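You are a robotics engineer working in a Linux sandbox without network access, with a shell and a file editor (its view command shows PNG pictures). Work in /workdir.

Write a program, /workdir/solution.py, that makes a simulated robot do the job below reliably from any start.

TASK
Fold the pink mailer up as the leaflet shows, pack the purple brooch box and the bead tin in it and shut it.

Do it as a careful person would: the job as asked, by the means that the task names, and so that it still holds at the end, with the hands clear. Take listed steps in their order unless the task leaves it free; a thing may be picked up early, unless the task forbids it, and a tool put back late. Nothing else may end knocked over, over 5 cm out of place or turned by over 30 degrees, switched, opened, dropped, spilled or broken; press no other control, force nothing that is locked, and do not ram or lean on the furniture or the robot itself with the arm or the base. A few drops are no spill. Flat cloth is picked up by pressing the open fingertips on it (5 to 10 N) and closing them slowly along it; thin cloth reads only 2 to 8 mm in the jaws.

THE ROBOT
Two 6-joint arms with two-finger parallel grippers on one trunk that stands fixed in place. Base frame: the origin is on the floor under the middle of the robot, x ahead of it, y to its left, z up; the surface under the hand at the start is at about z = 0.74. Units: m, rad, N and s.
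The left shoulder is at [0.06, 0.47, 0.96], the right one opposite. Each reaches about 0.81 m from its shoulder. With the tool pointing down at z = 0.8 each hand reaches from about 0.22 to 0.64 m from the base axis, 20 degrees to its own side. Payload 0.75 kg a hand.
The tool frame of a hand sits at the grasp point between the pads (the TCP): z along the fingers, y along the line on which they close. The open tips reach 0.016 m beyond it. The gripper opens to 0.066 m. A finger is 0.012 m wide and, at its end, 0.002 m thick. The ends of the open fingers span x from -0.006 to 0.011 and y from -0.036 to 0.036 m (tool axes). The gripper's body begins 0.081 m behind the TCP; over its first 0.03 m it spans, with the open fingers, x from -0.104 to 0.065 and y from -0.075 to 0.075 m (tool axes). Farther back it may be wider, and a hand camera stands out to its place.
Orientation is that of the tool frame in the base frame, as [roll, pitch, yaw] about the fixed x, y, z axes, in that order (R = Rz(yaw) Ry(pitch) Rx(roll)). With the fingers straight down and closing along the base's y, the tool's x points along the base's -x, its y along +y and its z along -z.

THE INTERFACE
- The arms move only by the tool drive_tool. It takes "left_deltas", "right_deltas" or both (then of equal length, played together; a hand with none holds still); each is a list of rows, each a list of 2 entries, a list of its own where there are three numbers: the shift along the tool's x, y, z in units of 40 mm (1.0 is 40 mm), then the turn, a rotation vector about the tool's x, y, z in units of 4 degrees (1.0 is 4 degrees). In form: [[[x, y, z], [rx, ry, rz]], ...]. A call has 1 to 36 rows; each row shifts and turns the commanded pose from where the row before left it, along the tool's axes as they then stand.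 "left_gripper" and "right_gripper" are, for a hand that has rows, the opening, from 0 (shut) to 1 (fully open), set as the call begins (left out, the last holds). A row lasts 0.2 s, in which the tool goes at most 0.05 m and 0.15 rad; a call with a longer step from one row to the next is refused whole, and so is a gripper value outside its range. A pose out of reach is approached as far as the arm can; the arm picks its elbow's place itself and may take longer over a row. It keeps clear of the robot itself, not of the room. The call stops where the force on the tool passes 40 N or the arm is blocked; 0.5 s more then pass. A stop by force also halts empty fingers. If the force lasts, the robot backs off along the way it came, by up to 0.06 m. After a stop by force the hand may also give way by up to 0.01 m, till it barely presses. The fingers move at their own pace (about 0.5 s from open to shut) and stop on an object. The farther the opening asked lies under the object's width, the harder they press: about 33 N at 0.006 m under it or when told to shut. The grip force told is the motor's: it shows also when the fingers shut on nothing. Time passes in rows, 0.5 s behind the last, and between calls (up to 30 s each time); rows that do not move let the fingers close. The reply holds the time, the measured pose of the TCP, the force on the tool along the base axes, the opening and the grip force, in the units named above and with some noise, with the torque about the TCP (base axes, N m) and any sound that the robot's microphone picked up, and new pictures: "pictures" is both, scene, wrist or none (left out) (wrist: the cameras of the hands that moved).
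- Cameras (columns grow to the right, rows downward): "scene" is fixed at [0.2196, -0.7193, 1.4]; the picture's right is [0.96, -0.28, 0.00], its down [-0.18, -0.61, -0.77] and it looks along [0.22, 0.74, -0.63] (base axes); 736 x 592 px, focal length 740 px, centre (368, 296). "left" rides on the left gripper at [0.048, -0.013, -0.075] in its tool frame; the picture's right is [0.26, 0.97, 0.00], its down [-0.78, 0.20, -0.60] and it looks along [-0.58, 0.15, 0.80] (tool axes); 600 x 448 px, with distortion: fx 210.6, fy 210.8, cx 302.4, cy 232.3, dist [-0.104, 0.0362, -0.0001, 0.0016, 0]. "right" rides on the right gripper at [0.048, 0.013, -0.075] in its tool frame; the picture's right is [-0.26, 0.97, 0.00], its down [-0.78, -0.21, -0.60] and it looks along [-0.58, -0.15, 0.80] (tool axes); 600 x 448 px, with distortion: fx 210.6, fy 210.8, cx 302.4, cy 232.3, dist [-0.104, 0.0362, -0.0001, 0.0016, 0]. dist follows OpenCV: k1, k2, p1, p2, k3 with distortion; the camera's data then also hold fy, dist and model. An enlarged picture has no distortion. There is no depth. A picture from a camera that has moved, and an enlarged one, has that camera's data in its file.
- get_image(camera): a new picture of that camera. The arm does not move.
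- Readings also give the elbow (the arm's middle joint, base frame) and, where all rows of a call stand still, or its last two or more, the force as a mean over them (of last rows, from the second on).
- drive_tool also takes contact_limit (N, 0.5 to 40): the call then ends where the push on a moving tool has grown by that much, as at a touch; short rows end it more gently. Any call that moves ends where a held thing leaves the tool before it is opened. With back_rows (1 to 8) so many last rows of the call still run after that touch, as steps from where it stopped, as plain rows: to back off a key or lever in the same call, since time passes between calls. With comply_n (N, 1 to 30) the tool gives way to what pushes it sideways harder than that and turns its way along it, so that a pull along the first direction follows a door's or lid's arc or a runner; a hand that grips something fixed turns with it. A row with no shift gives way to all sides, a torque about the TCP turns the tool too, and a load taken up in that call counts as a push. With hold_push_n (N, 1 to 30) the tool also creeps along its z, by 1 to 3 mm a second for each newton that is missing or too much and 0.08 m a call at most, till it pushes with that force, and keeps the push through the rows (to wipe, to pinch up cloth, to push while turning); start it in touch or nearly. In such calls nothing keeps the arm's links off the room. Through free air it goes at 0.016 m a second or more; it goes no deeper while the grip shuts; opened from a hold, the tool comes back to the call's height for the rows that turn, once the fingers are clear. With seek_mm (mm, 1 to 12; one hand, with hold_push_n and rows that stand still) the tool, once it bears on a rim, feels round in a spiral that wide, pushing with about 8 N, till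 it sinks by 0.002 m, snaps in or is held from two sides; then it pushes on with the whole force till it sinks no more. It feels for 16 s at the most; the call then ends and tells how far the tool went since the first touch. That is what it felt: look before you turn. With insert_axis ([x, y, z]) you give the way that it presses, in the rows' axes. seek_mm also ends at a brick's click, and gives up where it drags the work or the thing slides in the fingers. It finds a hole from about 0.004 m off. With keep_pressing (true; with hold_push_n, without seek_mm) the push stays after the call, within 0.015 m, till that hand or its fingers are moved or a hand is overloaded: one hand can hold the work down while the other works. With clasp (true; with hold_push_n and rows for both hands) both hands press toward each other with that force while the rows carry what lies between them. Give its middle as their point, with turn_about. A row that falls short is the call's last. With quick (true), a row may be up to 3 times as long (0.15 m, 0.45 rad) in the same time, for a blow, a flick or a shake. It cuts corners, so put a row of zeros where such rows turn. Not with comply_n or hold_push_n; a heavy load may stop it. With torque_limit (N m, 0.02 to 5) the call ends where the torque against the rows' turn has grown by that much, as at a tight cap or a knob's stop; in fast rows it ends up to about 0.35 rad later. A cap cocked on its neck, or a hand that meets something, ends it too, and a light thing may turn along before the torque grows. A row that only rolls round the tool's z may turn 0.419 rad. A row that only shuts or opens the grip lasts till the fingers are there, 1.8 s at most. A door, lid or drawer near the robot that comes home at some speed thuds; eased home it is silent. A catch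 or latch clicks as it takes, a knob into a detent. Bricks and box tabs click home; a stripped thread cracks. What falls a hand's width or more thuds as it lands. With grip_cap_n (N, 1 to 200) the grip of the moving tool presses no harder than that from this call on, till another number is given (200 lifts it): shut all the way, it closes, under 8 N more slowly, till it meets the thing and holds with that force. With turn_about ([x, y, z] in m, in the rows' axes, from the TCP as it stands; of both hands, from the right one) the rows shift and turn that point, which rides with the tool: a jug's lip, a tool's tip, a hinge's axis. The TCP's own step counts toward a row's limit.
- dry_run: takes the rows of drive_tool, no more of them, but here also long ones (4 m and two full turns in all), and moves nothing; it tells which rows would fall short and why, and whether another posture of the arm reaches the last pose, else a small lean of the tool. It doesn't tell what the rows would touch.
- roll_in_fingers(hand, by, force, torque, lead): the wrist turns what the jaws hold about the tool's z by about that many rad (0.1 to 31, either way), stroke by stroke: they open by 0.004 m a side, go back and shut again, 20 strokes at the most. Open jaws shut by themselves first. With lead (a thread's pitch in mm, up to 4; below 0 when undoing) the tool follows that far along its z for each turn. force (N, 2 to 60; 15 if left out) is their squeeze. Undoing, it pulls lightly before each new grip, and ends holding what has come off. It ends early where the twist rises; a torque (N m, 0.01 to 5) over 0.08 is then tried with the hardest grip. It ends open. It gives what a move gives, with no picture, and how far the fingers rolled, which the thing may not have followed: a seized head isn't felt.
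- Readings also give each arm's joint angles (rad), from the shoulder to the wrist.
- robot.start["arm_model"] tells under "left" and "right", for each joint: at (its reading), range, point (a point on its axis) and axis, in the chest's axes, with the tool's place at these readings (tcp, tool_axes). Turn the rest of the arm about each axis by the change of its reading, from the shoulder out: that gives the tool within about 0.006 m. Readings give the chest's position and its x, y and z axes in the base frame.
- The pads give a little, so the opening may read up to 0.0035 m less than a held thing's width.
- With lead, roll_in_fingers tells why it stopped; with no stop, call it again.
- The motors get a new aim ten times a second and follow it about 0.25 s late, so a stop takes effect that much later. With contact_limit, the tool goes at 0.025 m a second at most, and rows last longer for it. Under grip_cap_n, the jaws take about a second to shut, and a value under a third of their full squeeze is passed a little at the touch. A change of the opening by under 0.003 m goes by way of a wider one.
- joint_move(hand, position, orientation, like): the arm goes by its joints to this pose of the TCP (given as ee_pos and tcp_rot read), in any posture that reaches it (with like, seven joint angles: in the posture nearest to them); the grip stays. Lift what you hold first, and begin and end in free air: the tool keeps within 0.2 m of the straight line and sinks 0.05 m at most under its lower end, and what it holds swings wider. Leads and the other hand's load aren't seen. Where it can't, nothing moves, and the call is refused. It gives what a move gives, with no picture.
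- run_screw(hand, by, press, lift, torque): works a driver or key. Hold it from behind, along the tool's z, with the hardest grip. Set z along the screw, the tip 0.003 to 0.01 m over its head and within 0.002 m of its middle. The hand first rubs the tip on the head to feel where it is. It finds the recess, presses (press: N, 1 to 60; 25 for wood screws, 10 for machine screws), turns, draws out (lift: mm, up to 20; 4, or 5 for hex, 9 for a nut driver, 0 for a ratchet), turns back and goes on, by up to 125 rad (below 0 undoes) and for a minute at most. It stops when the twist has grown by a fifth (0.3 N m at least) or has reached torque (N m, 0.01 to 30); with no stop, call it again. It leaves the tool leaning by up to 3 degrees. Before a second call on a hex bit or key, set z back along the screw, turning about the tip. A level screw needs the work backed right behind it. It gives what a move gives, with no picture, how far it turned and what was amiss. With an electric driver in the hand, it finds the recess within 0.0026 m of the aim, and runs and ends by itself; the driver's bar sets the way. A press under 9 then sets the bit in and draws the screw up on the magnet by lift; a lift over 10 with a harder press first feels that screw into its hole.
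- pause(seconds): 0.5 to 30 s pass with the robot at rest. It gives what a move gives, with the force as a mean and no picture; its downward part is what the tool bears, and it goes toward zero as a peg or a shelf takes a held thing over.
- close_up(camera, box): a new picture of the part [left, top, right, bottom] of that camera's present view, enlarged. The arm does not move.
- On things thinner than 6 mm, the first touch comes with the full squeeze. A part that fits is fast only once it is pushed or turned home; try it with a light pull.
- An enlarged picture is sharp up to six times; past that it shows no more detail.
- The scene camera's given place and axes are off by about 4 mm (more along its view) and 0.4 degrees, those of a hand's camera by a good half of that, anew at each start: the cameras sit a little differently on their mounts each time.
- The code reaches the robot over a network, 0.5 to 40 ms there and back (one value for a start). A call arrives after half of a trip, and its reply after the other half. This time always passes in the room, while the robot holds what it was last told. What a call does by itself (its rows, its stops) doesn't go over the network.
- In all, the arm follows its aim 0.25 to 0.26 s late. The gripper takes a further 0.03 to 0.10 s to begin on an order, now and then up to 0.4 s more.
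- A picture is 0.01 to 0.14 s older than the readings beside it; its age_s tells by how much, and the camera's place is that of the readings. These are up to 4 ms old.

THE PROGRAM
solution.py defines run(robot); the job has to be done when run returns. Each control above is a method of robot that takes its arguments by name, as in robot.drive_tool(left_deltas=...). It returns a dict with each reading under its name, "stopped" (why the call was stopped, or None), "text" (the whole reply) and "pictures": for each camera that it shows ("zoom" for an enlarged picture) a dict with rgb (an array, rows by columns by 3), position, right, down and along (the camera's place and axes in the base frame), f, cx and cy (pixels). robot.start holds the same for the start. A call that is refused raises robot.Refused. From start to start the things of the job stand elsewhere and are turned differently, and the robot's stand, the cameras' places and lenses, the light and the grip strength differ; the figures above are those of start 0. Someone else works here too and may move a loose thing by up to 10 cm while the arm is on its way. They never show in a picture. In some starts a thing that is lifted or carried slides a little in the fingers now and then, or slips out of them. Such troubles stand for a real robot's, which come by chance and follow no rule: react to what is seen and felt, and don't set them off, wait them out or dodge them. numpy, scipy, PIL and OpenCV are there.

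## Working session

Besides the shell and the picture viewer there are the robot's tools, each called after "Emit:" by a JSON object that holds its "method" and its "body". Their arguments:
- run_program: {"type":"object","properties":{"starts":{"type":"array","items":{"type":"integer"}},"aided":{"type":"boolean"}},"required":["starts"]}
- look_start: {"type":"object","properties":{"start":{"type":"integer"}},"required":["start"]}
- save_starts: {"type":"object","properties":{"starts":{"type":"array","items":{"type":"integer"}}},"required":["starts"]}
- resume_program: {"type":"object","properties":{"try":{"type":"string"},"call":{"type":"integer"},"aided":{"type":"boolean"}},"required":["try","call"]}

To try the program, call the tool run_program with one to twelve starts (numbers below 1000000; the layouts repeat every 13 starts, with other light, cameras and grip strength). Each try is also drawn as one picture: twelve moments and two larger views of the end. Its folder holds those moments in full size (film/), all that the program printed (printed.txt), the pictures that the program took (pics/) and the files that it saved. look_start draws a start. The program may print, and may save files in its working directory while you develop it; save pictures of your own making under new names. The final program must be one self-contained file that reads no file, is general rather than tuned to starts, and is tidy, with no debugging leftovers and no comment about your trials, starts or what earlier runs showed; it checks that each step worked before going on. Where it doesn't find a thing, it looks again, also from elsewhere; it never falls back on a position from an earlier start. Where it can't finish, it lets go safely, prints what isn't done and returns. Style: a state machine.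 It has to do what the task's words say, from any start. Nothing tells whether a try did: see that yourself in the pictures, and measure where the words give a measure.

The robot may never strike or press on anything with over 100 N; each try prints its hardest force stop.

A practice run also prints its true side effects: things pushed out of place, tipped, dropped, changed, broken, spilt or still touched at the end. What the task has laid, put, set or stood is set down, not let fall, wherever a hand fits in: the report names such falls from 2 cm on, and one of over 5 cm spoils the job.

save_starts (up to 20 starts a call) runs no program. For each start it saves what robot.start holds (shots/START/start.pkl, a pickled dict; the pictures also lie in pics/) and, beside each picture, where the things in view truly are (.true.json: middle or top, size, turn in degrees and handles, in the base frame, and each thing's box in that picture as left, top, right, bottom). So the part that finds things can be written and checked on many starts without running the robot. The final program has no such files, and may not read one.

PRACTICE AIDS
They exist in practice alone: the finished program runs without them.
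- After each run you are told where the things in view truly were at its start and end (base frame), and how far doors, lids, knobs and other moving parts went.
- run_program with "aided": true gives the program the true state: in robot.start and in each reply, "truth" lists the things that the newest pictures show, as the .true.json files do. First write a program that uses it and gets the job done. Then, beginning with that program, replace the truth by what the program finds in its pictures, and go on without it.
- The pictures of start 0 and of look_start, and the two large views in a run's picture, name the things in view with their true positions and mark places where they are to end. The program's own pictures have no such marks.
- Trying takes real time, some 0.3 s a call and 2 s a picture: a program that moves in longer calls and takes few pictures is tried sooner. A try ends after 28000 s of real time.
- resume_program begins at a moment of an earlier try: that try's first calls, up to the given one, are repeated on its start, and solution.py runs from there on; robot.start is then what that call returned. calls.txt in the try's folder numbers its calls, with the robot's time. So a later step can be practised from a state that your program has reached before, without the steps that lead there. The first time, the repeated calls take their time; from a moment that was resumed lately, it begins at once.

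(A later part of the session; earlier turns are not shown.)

View /workdir/v/a.png

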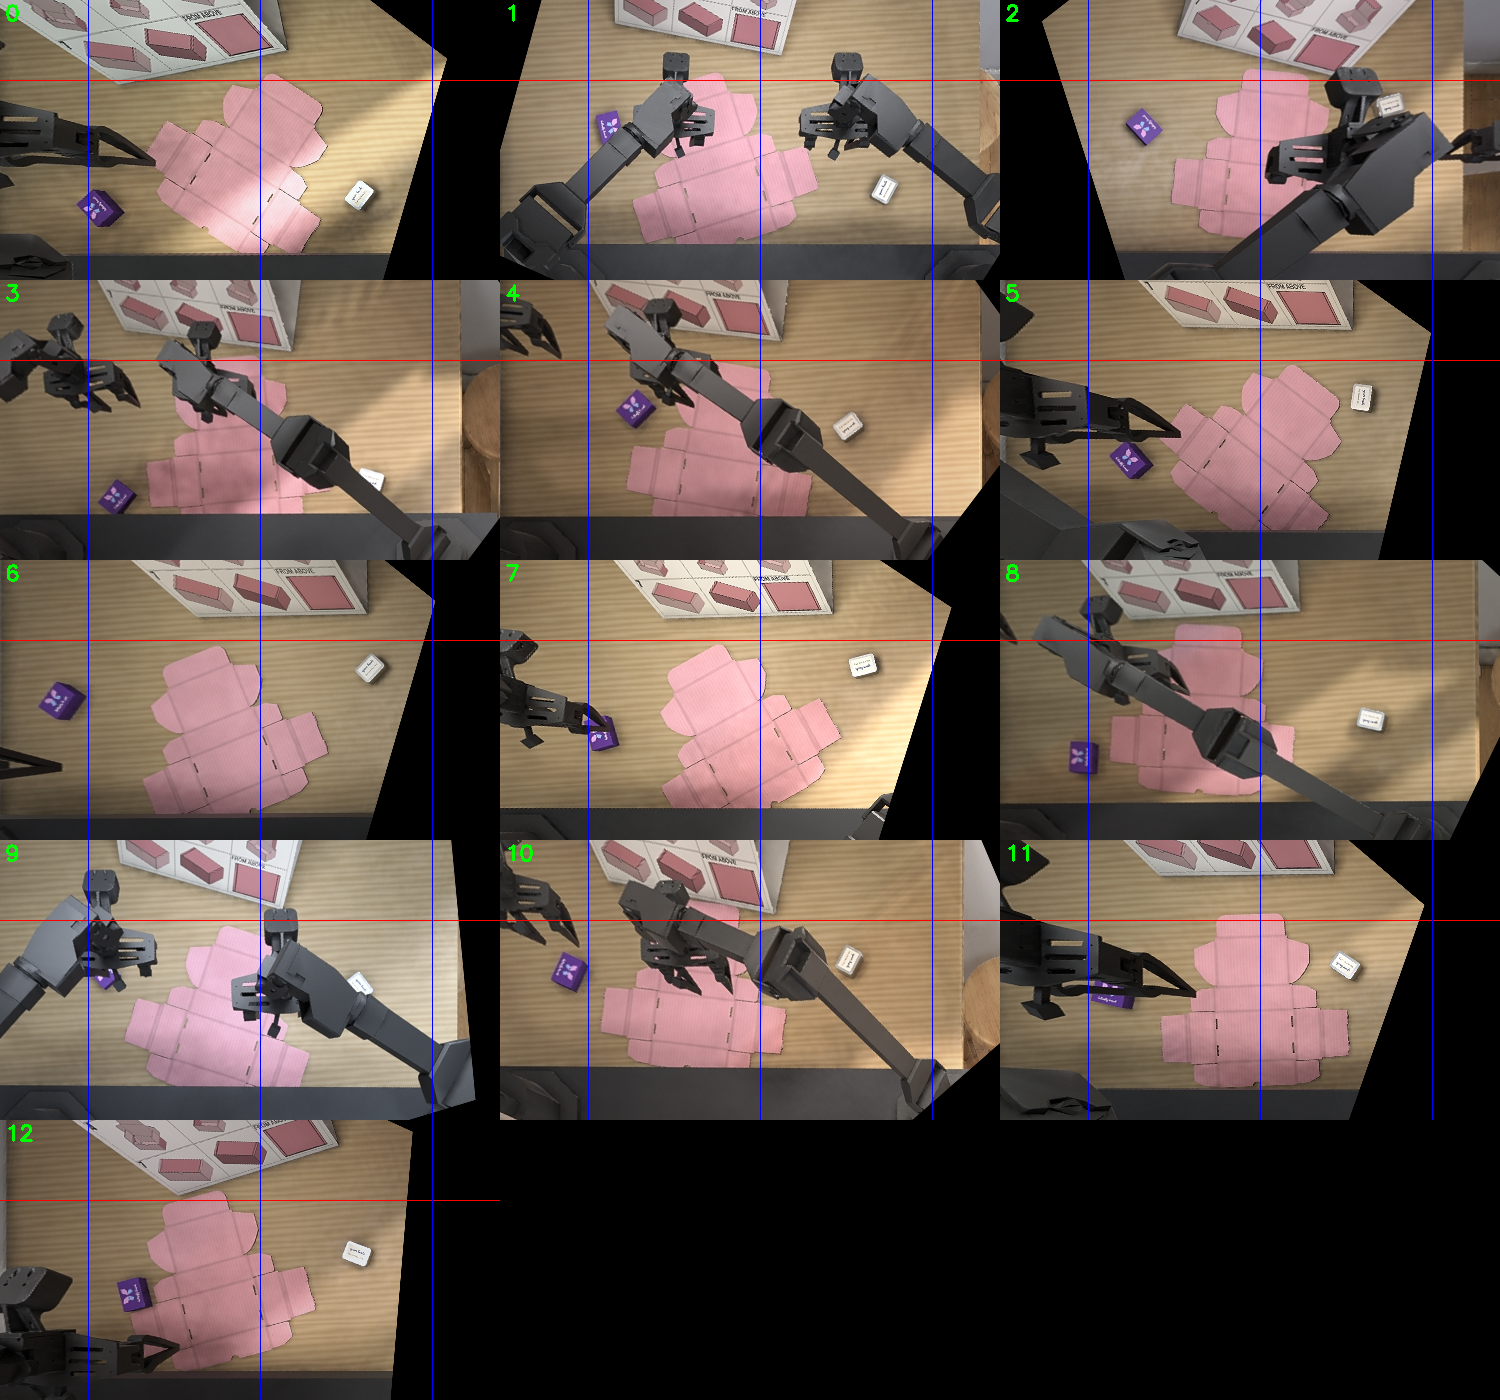

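```bash
cd /workdir; ls; ls src dev; wc -l src/*.py; cat src/p0_head.py src/p1_arms.py
```

```text
dev
mont.py
pics
runs
shots
solution.py
src
src_0300
start0
tab.py
v
dev:
__pycache__
a1.py
a2.py
a3.py
a4.py
a5.py
a6.py
a7.py
a8.py
arm.py
b1.py
blank.py
c1.py
c2.py
c3.py
c4.py
c5.py
c6.py
c7.py
c8.py
c9.py
cal11.pkl
dev.py
dry.py
fake.py
k1.py
kin.py
lib.py
st.py
view.py

src:
p0_head.py
p1_arms.py
p2_mailer.py
p5_moves.py
p6_steps.py
  101 src/p0_head.py
  233 src/p1_arms.py
   68 src/p2_mailer.py
  118 src/p5_moves.py
  339 src/p6_steps.py
  859 total
"""Fold the pink mailer, pack the brooch box and the bead tin in it, and shut it.

Lengths are in mm and angles in degrees, joint angles apart. Work on the mailer is planned in its
own frame: the origin is on the table under the middle of its floor, u runs to the robot's right,
v toward the lid and z up.
"""
import cv2
import numpy as np
from scipy.ndimage import gaussian_filter1d, map_coordinates
from scipy.optimize import least_squares
from scipy.spatial import cKDTree
from scipy.spatial.transform import Rotation

U, V, Z = np.eye(3)
LEFT, RIGHT = -1, 1
SIDES = (LEFT, RIGHT)
NAME = {LEFT: "left", RIGHT: "right"}
TABLE = 740.0


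class Trouble(Exception):
    """A step cannot be carried out."""


class Slip(Trouble):
    """What the jaws held has left them."""


# ---------------------------------------------------------------- geometry

def sin(degrees):
    return np.sin(np.radians(degrees))


def cos(degrees):
    return np.cos(np.radians(degrees))


def unit(vector):
    return np.asarray(vector, float) / np.linalg.norm(vector)


def wrap(degrees, period=360):
    return (degrees + period / 2) % period - period / 2


def turn(axis, degrees):
    x, y, z = axis
    cross = np.array([[0, -z, y], [z, 0, -x], [-y, x, 0]])
    return np.eye(3) + sin(degrees) * cross + (1 - cos(degrees)) * cross @ cross


def place(point=(0, 0, 0), axes=np.eye(3)):
    pose = np.eye(4)
    pose[:3, :3], pose[:3, 3] = axes, point
    return pose


def about(point, axis, degrees):
    axes = turn(axis, degrees)
    return place(point - axes @ point, axes)


def nudge(change):
    """The pose for a shift and a rotation vector."""
    return place(change[:3], Rotation.from_rotvec(change[3:], degrees=True).as_matrix())


def apply(pose, points):
    return np.asarray(points, float) @ pose[:3, :3].T + pose[:3, 3]


def inverse(pose):
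    return place(-pose[:3, :3].T @ pose[:3, 3], pose[:3, :3].T)


def rotation_vector(axes):
    return Rotation.from_matrix(axes).as_rotvec(degrees=True)


def gap(a, b):
    """The distance and the angle between two poses."""
    angle = np.arccos(np.clip((np.sum(a[:3, :3] * b[:3, :3]) - 1) / 2, -1, 1))
    return np.linalg.norm(a[:3, 3] - b[:3, 3]), np.degrees(angle)


def blend(a, b, share):
    swing = nudge(np.r_[0, 0, 0, share * rotation_vector(a[:3, :3].T @ b[:3, :3])])
    return place(a[:3, 3] + share * (b[:3, 3] - a[:3, 3]), a[:3, :3] @ swing[:3, :3])


def on_table(x, y, yaw):
    return place((x, y, TABLE), turn(Z, yaw))


def block(low, high, spacing=16):
    """Points that fill a box."""
    ranges = [np.linspace(a, b, int(np.ceil((b - a) / spacing)) + 1) for a, b in zip(low, high)]
    return np.stack(np.meshgrid(*ranges), -1).reshape(-1, len(low))


# ---------------------------------------------------------------- arms

JOINTS = [0, 1, 3, 4, 5, 6]
JOINT_STIFFNESS = np.array([70, 280, 250, 78, 45, 12.0])    # N m / rad
USUAL_JOINTS = np.radians([40, 25, 90, 20, 60, 0])
OPEN = 66.0
TIP = np.array([2.0, 0.0, 16.0])                            # between the fingertips, tool frame
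HULL = np.vstack([block((-4, -35, -15), (8, 35, 16)), block((-18, -52, -55), (20, 52, -20)),
                  block((-20, -72, -105), (20, 72, -70)), block((25, -25, -112), (65, 25, -78)),
                  block((-115, -24, -148), (-25, 24, -98), 24), block((-25, -25, -215), (25, 25, -105), 25)])


def tool(back, camera):
    """Tool axes for a hand whose wrist lies toward `back` and whose camera is toward `camera`."""
    z = -unit(back)
    x = unit(camera - z * (z @ camera))
    return np.c_[x, np.cross(z, x), z]


def finger(axes, toward, opening=OPEN):
    """The tip of the finger that stands toward a direction, in the tool frame."""
    return TIP + np.sign(axes[:, 1] @ toward) * opening / 2 * V


def at(point, axes, tip=TIP):
    return place(np.subtract(point, axes @ tip), axes)


class Hand:
    """One arm: its kinematics, its calibration and the aim that its motors have."""

    def __init__(self, side, start):
        self.name = NAME[side]
        model = start["arm_model"][self.name]
        chest = np.array(start["chest position"])
        self.zero = np.array(model["at"])[JOINTS]
        self.limits = np.array(model["range"])[JOINTS]
        self.points = 1000 * (np.array(model["point"])[JOINTS] + chest)
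        self.axes = np.array([unit(model["axis"][j]) for j in JOINTS])
        u, _, vt = np.linalg.svd(np.array(model["tool_axes"]).T)
        self.home = place(1000 * (model["tcp"] + chest), u @ vt)
        self.offsets = np.zeros(6)
        self.shift = np.zeros(3)
        self.mount = np.zeros(6)
        self.restart(start)

    def restart(self, reading):
        self.aim = self.pose_read(reading)
        self.joints = self.joints_read(reading)
        self.drift, self.bend = np.zeros(6), np.zeros(6)
        self.push = np.zeros(3)

    def chain(self, joints):
        """The tool's pose and the Jacobian at these joint angles."""
        axes, origin, points, directions = np.eye(3), np.zeros(3), [], []
        for point, axis, angle in zip(self.points, self.axes, np.degrees(joints - self.zero)):
            points.append(axes @ point + origin)
            directions.append(axes @ axis)
            swing = turn(axis, angle)
            origin, axes = origin + axes @ (point - swing @ point), axes @ swing
        pose = place(origin, axes) @ self.home
        return pose, np.c_[np.cross(directions, pose[:3, 3] - np.array(points)), directions].T

    def invert(self, pose, joints):
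        scale = np.array([1e-3, 1e-3, 1e-3, 1, 1, 1])
        for _ in range(40):
            now, jacobian = self.chain(joints)
            swing = np.radians(rotation_vector(pose[:3, :3] @ now[:3, :3].T))
            error, jacobian = scale * np.r_[pose[:3, 3] - now[:3, 3], swing], scale[:, None] * jacobian
            if np.abs(error).max() < 1e-5:
                return joints
            step = np.linalg.solve(jacobian.T @ jacobian + 1e-6 * np.eye(6), jacobian.T @ error)
            joints = joints + step * min(1, 0.4 / np.abs(step).max())
        raise Trouble(f"the {self.name} hand cannot reach its place")

    def pose_read(self, reading):
        axes = Rotation.from_euler("xyz", reading[self.name + "_tcp_rot"]).as_matrix()
        return place(1000 * np.array(reading[self.name + "_ee_pos"]), axes)

    def joints_read(self, reading):
        return self.invert(self.pose_read(reading), np.array(reading[self.name + "_joint angles"])[JOINTS])

    def pose(self, joints):
        """Where the tool truly is when the joints read so."""
        return place(self.shift) @ self.chain(joints + self.offsets)[0]

    def solve(self, pose, near):
        joints = self.invert(place(-self.shift) @ pose, near + self.offsets) - self.offsets
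        if np.any(joints < self.limits[:, 0]) or np.any(joints > self.limits[:, 1]):
            raise Trouble(f"the {self.name} arm cannot take the joint angles {np.degrees(joints).round()}")
        return joints

    def posture(self, pose):
        """The joints for a pose, with the wrist bent its usual way."""
        joints = self.invert(pose, USUAL_JOINTS)
        if joints[4] < 0:
            joints = joints * (1, 1, 1, 1, -1, 1) + (0, 0, 0, np.pi, 0, np.pi)
        return self.solve(pose, wrap(joints, 2 * np.pi))

    def between(self, start, end):
        """Joint angles on the straight way between two postures, a row apart."""
        count = 1
        while True:
            track = np.linspace(start, end, count + 1)
            poses = [self.pose(joints) for joints in track]
            size = max(np.max(np.divide(gap(a, b), (35, 7))) for a, b in zip(poses, poses[1:]))
            if size <= 1:
                return list(track[1:])
            count = int(count * size) + 1

    def routes(self, pose, detours):
        """Joint tracks to a pose: the straight one first, then ones that step aside at either end or both."""
        start, end = self.joints, self.posture(pose)
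        yield [start] + self.between(start, end)
        for detour in detours:
            for ends in (start,), (end,), (start, end):
                try:
                    stops = [start] + [self.solve(place(detour) @ self.pose(joints), joints) for joints in ends] + [end]
                except Trouble:
                    continue
                yield [start] + [joints for leg in zip(stops, stops[1:]) for joints in self.between(*leg)]

    def room(self, joints, obstacles):
        """The hand's distance from the obstacles, the table and the robot's stand."""
        x, y, z = apply(self.pose(joints), HULL).T
        stand = np.hypot(np.maximum(x - 180, 0), np.maximum(z - TABLE - 95, 0))
        return min(obstacles.query(np.c_[x, y, z], distance_upper_bound=40)[0].min(), z.min() - TABLE, stand.min())

    def aim_at(self, joints, force):
        """The pose to command for these joints: ahead of them by sag, friction and the wanted push."""
        pose, jacobian = self.chain(joints)
        bend = jacobian.T @ np.r_[force, np.cross(pose[:3, :3] @ TIP, force)] / 1000 / JOINT_STIFFNESS
        self.drift = np.clip(self.drift + np.degrees(joints + bend - self.joints - self.bend) / 0.15, -1, 1)
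        self.joints, self.bend = joints, bend
        load = np.sin(joints[1] + 0.2)
        sag = np.array([0, -0.05 - 0.6 * load, 0.1, 0, -0.15, 0])
        friction = np.array([0.08, 0.5 + 0.7 * load, 0.35, 0.1, 0.2, 0.15])
        self.aim = self.chain(joints + bend + np.radians(sag + friction * self.drift))[0]
        return self.aim


def divide(legs, step, swing):
    """Cuts legs, a pair of poses a hand, into equally many pieces and gives the pose after each."""
    count = max(1, int(np.ceil(np.max(np.array([gap(*leg) for leg in legs.values()]) / (step, swing)) - 0.01)))
    return {side: [blend(*leg, k / count) for k in range(1, count + 1)] for side, leg in legs.items()}


def row(start, end):
    step = inverse(start) @ end
    return [(step[:3, 3] / 40).tolist(), (rotation_vector(step[:3, :3]) / 4).tolist()]


class Arms:
    """Moves both hands. Poses and pushes are given in `frame`, in dicts by side."""

    def __init__(self, robot):
        self.robot = robot
        self.reading = robot.start
        self.hands = {side: Hand(side, robot.start) for side in SIDES}
        self.frame = np.eye(4)

    def wanted(self, side):
        hand = self.hands[side]
        return inverse(self.frame) @ hand.pose(hand.joints)

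    def reached(self, side):
        hand = self.hands[side]
        return inverse(self.frame) @ hand.pose(hand.joints_read(self.reading))

    def width(self, side):
        return 1000 * self.reading[NAME[side] + "_width"]

    def move(self, paths, step=20, swing=7, **options):
        """Goes in straight lines from pose to pose, at most `step` mm and `swing` degrees a row."""
        paths = {side: path if isinstance(path, list) else [path] for side, path in paths.items()}
        tracks = {side: [self.hands[side].joints] for side in paths}
        for index in range(max(map(len, paths.values()))):
            legs = {side: (self.hands[side].pose(tracks[side][-1]), self.frame @ path[min(index, len(path) - 1)])
                    for side, path in paths.items()}
            for side, poses in divide(legs, step, swing).items():
                for pose in poses:
                    tracks[side].append(self.hands[side].solve(pose, tracks[side][-1]))
        self.play({side: track[1:] for side, track in tracks.items()}, **options)

    def travel(self, poses, obstacles, **options):
        """Goes by the joints through free air, making a detour where obstacles are near the way."""
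        tracks = {}
        for side, pose in poses.items():
            hand, other = self.hands[side], self.hands[-side]
            others = [other.pose(other.joints)] if -side not in poses else [self.frame @ poses[-side]]
            tree = cKDTree(np.vstack([obstacles] + [apply(pose, HULL) for pose in others]))
            tracks[side], best = None, -np.inf
            for track in hand.routes(self.frame @ pose, [self.frame[:3, :3] @ way * size for size in (50, 110)
                                                         for way in (Z, (side, -0.3, 0.5), (side / 2, -1, 0.3))]):
                room = np.array([hand.room(joints, tree) for joints in track])
                tips = np.array([apply(hand.pose(joints), TIP) for joints in track])
                needed = [room[end] + 0.15 * np.linalg.norm(tips - tips[end], axis=1) for end in (0, -1)]
                spare = np.min(room - np.minimum(np.min(needed, 0), 25))
                if spare > best + 2:
                    tracks[side], best = track[1:], spare
                if spare > -2:
                    break
        self.play(tracks, **options)

    def play(self, tracks, push=None, grip=None, stay=0, **options):
        """Sends joint tracks; a push lasts till another is given."""
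        aims = {side: [self.hands[side].aim] for side in tracks}
        length = max(map(len, tracks.values())) + stay
        before = {side: self.hands[side].push for side in tracks}
        for side, force in (push or {}).items():
            self.hands[side].push = self.frame[:3, :3] @ force
        for index in range(length):
            share, legs = min(1, (index + 1) / min(3, length)), {}
            for side, track in tracks.items():
                hand = self.hands[side]
                force = before[side] + share * (hand.push - before[side])
                legs[side] = aims[side][-1], hand.aim_at(track[min(index, len(track) - 1)], force)
            for side, poses in divide(legs, 48, 8.3).items():
                aims[side] += poses
        rows = {side: [row(*leg) for leg in zip(poses, poses[1:])] for side, poses in aims.items()}
        options.update({NAME[side] + "_gripper": opening / OPEN for side, opening in (grip or {}).items()})
        for first in range(0, max(map(len, rows.values())), 36):
            deltas = {NAME[side] + "_deltas": rows[side][first:first + 36] for side in rows}
            self.reading = self.robot.drive_tool(**deltas, **options)
            if self.reading["stopped"]:
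                for side in rows:
                    self.hands[side].restart(self.reading)
                raise (Slip if "left the tool" in self.reading["stopped"] else Trouble)(self.reading["stopped"])

    def wait(self, seconds):
        self.reading = self.robot.pause(seconds=seconds)
```

```bash
cd /workdir; cat src/p2_mailer.py src/p5_moves.py
```

```text
# ---------------------------------------------------------------- the mailer

CARD = 2.8
HALF_WIDTH, HALF_DEPTH, WALL = 98.3, 61.5, 61.0
EAR_ROOT, EAR_TIP = 95.0, 152.6
TOP_ROOT, INNER_ROOT, INNER_TIP = 159.3, 166.2, 225.3
LID_ROOT, TUCK_ROOT, TUCK_TIP = 122.7, 241.8, 296.3
WING_ROOT, WING_TIP = 86.5, 139.3


def mirrored(half):
    return half + [(-u, v) for u, v in half[::-1]]


def panels():
    """Each panel's parent, a point of its crease, the way it lies from there, and its outline."""
    table = {
        "floor": (None, (0, 0), V, mirrored([(HALF_WIDTH, -HALF_DEPTH), (HALF_WIDTH, HALF_DEPTH)])),
        "front": ("floor", (0, -HALF_DEPTH), -V,
                  mirrored([(4, -112), (9, -116), (11, -121.8), (EAR_ROOT, -121.8), (EAR_ROOT, -HALF_DEPTH)])),
        "back": ("floor", (0, HALF_DEPTH), V, mirrored([(EAR_ROOT, HALF_DEPTH), (EAR_ROOT, LID_ROOT)])),
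        "lid": ("back", (0, LID_ROOT), V, mirrored([(WING_ROOT, LID_ROOT), (WING_ROOT, TUCK_ROOT)])),
        "tuck": ("lid", (0, TUCK_ROOT), V,
                 mirrored([(82.6, TUCK_ROOT), (83, 274.5), (81, 283), (76, 290), (69, 295), (61, TUCK_TIP)])),
    }
    ear = [(EAR_ROOT, 64), (EAR_TIP, 68.6), (EAR_TIP, 104.1), (128, 117.5), (EAR_ROOT, 119.6)]
    halves = {
        "wing": ("lid", WING_ROOT, [(WING_ROOT, 124.5), (96, 126.3), (104.6, 130.8), (113.4, 138), (122, 147.8),
                                    (130.5, 161.2), (WING_TIP, 175.5), (WING_TIP, 217), (WING_ROOT, 234.8)]),
        "back ear": ("back", EAR_ROOT, ear),
        "front ear": ("front", EAR_ROOT, [(u, -v) for u, v in ear]),
        "outer": ("floor", HALF_WIDTH, [(HALF_WIDTH, -62.3), (TOP_ROOT, -62.3), (TOP_ROOT, 62.3), (HALF_WIDTH, 62.3)]),
        "top": ("outer", TOP_ROOT, [(TOP_ROOT, -58.7), (INNER_ROOT, -58.3), (INNER_ROOT, 58.3), (TOP_ROOT, 58.7)]),
        "inner": ("top", INNER_ROOT, [(INNER_ROOT, -58.3), (INNER_TIP, -55.4), (INNER_TIP, 55.4), (INNER_ROOT, 58.3)]),
    }
    for side in SIDES:
        for name, (parent, root, outline) in halves.items():
            table[name, side] = ((parent, side) if parent in halves else parent, (side * root, 0), side * U,
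                                 [(side * u, v) for u, v in outline])
    return table


PANELS = panels()
CREASES = [name for name in PANELS if name != "floor"]


def filling(outline, spacing):
    """Points in the middle of the card that fill a panel."""
    outline = np.array(outline, np.float32)
    points = block(outline.min(0), outline.max(0), spacing)
    inside = [cv2.pointPolygonTest(outline, point, True) > -1 for point in points.tolist()]
    return np.c_[points[inside], np.full(sum(inside), CARD / 2)]


FILLING = {name: filling(outline, 9) for name, (_, _, _, outline) in PANELS.items()}


def folded(angles):
    """The pose of each panel in the mailer's frame; a panel's own frame is that of the flat blank."""
    poses = {}
    for name, (parent, root, way, _) in PANELS.items():
        if parent is None:
            poses[name] = np.eye(4)
        else:
            poses[name] = poses[parent] @ about(np.r_[root, CARD / 2], np.cross(way, Z), angles.get(name, 0))
    return poses


# ---------------------------------------------------------------- ways of handling card

NO_PUSH = np.zeros(3)
WORK_PLACE = 410.0


def leaning(side, lean, toward_lid=0):
    """The direction from fingertips to wrist, leaning outward and turned toward the lid."""
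    return np.array([side * sin(lean) * cos(toward_lid), sin(lean) * sin(toward_lid), cos(lean)])


def sweep(start, end, step=15):
    return np.linspace(start, end, int(np.ceil(abs(end - start) / step)) + 1)[1:]


class Folder:
    """The moves that the steps of the job are made of."""

    def __init__(self, robot):
        self.arms = Arms(robot)
        self.angles = {name: 0.0 for name in CREASES}

    def tip(self, side, tip=TIP):
        return apply(self.arms.reached(side), tip)

    def travel(self, poses, **options):
        card = [apply(self.arms.frame @ pose, FILLING[name]) for name, pose in folded(self.angles).items()]
        self.arms.travel(poses, np.vstack(card), **options)

    def shift(self, side, by, **options):
        return self.arms.move({side: place(by) @ self.arms.wanted(side)}, **options)

    def rise(self, *sides, height=90):
        """Lets go of any push and takes the fingertips straight up."""
        poses = {side: self.arms.wanted(side) for side in sides}
        paths = {side: place(Z * max(0, height - apply(pose, TIP)[2])) @ pose for side, pose in poses.items()}
        self.arms.move(paths, step=30, push={side: NO_PUSH for side in sides})

    def land(self, side, spot, axes, level, tip=TIP):
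        """Comes down on a surface at about this level and tells where it was met."""
        self.arms.move({side: at((*spot, level + 7), axes, tip)}, push={side: NO_PUSH})
        self.arms.move({side: at((*spot, level - 1), axes, tip)}, step=4, push={side: -3 * Z}, stay=1)
        return self.tip(side, tip)[2]

    def hold(self, side, spot, back, force=16, entry=(0, 0, 75), level=CARD + 2.5, camera=Z):
        """Pins the mailer to the table with the fingertips."""
        axes = tool(back, camera)
        self.travel({side: at(np.r_[spot, level] + entry, axes)}, grip={side: 0})
        level = self.land(side, spot, axes, level)
        self.arms.move({side: at((*spot, level), axes)}, push={side: -force * Z}, stay=2)

    def let_go(self, side, by=(0, 0, 80)):
        self.shift(side, 8 * Z, push={side: NO_PUSH})
        self.shift(side, by)

    def work(self, side, path, push, bracing=1.0, **options):
        """Moves one hand against the card while the other, which holds the mailer, braces against its push."""
        arms, path = self.arms, path if isinstance(path, list) else [path]
        held, brace = arms.wanted(-side), np.r_[-bracing * push[:2], arms.hands[-side].push[2]]
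        for _ in range(4):
            try:
                return arms.move({side: path, -side: held}, push={side: push, -side: brace}, **options)
            except Slip:
                path = path[np.argmin([gap(pose, arms.reached(side))[0] for pose in path]):]
        raise Trouble("the card keeps slipping from the fingers")

    def insist(self, side, ways, rounds, most=16):
        """Keeps a hand at its place along some directions, against the card's spring, while a crease gives."""
        arms = self.arms
        for _ in range(rounds):
            off = self.tip(side) - apply(arms.wanted(side), TIP)
            push = arms.frame[:3, :3].T @ arms.hands[side].push - 0.3 * sum(way * (way @ off) for way in ways)
            arms.move({side: arms.wanted(side)}, push={side: push * min(1, most / np.linalg.norm(push))}, stay=2)
            print('   off',off.round(1),push)

    def pry(self, side, root, way, length, camera, top, force=6):
        """Lifts a flat flap by the friction of a fingertip on its edge, till it keeps some of the bend."""
        axes = tool(way * sin(6) + Z * cos(6), camera)
        tip = finger(axes, way)

        def along(angle):
            return way * cos(angle) + Z * sin(angle)

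        def on_arc(angle, radius=length):
            return at(root + radius * along(angle) + level * Z, axes, tip)

        def on_edge(angle):
            print('   edge', angle, (self.tip(side, tip) - root - level * Z) @ along(angle) - length)
            return (self.tip(side, tip) - root - level * Z) @ along(angle) > length - 6

        for margin in 7, 10, 13:
            outside = root + way * (length + margin)
            self.travel({side: at(outside + 70 * Z, axes, tip)}, grip={side: OPEN})
            level = self.land(side, outside[:2], axes, 1.5, tip) - 0.6
            self.work(side, on_arc(0, length + 2), -2 * way - 4 * Z, bracing=0, step=3)
            self.work(side, on_arc(0, length - 1), -(force + 2) * way - 5 * Z, bracing=0.3, stay=3)
            angle = 0
            while on_edge(angle) and angle < top:
                self.work(side, [on_arc(step) for step in sweep(angle, angle + top / 2, 6)],
                          -force * along(angle + top / 4), bracing=0.7, step=9)
                angle += top / 2
            if on_edge(angle):
                self.arms.wait(3)
                return self.work(side, on_arc(top - 8, length + 16), NO_PUSH)
            self.work(side, on_arc(max(angle, 15), length + 16), NO_PUSH)
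        raise Trouble("the edge of a flap slips from the fingertip")

    def scoop(self, side, root, way, length, axes, depth=15, level=7):
        """Slides the lower finger under a raised edge; gives the poses that carry it round the crease."""
        tip = finger(axes, way)

        def on_arc(angle, radius=length - depth):
            return at(root + radius * (way * cos(angle) + Z * sin(angle)) + level * cos(angle) * Z, axes, tip)

        self.travel({side: place(45 * Z) @ on_arc(0, length + 16)}, grip={side: OPEN})
        self.arms.move({side: on_arc(0, length + 8)}, step=12)
        self.arms.move({side: on_arc(0)}, step=6)
        return on_arc
```

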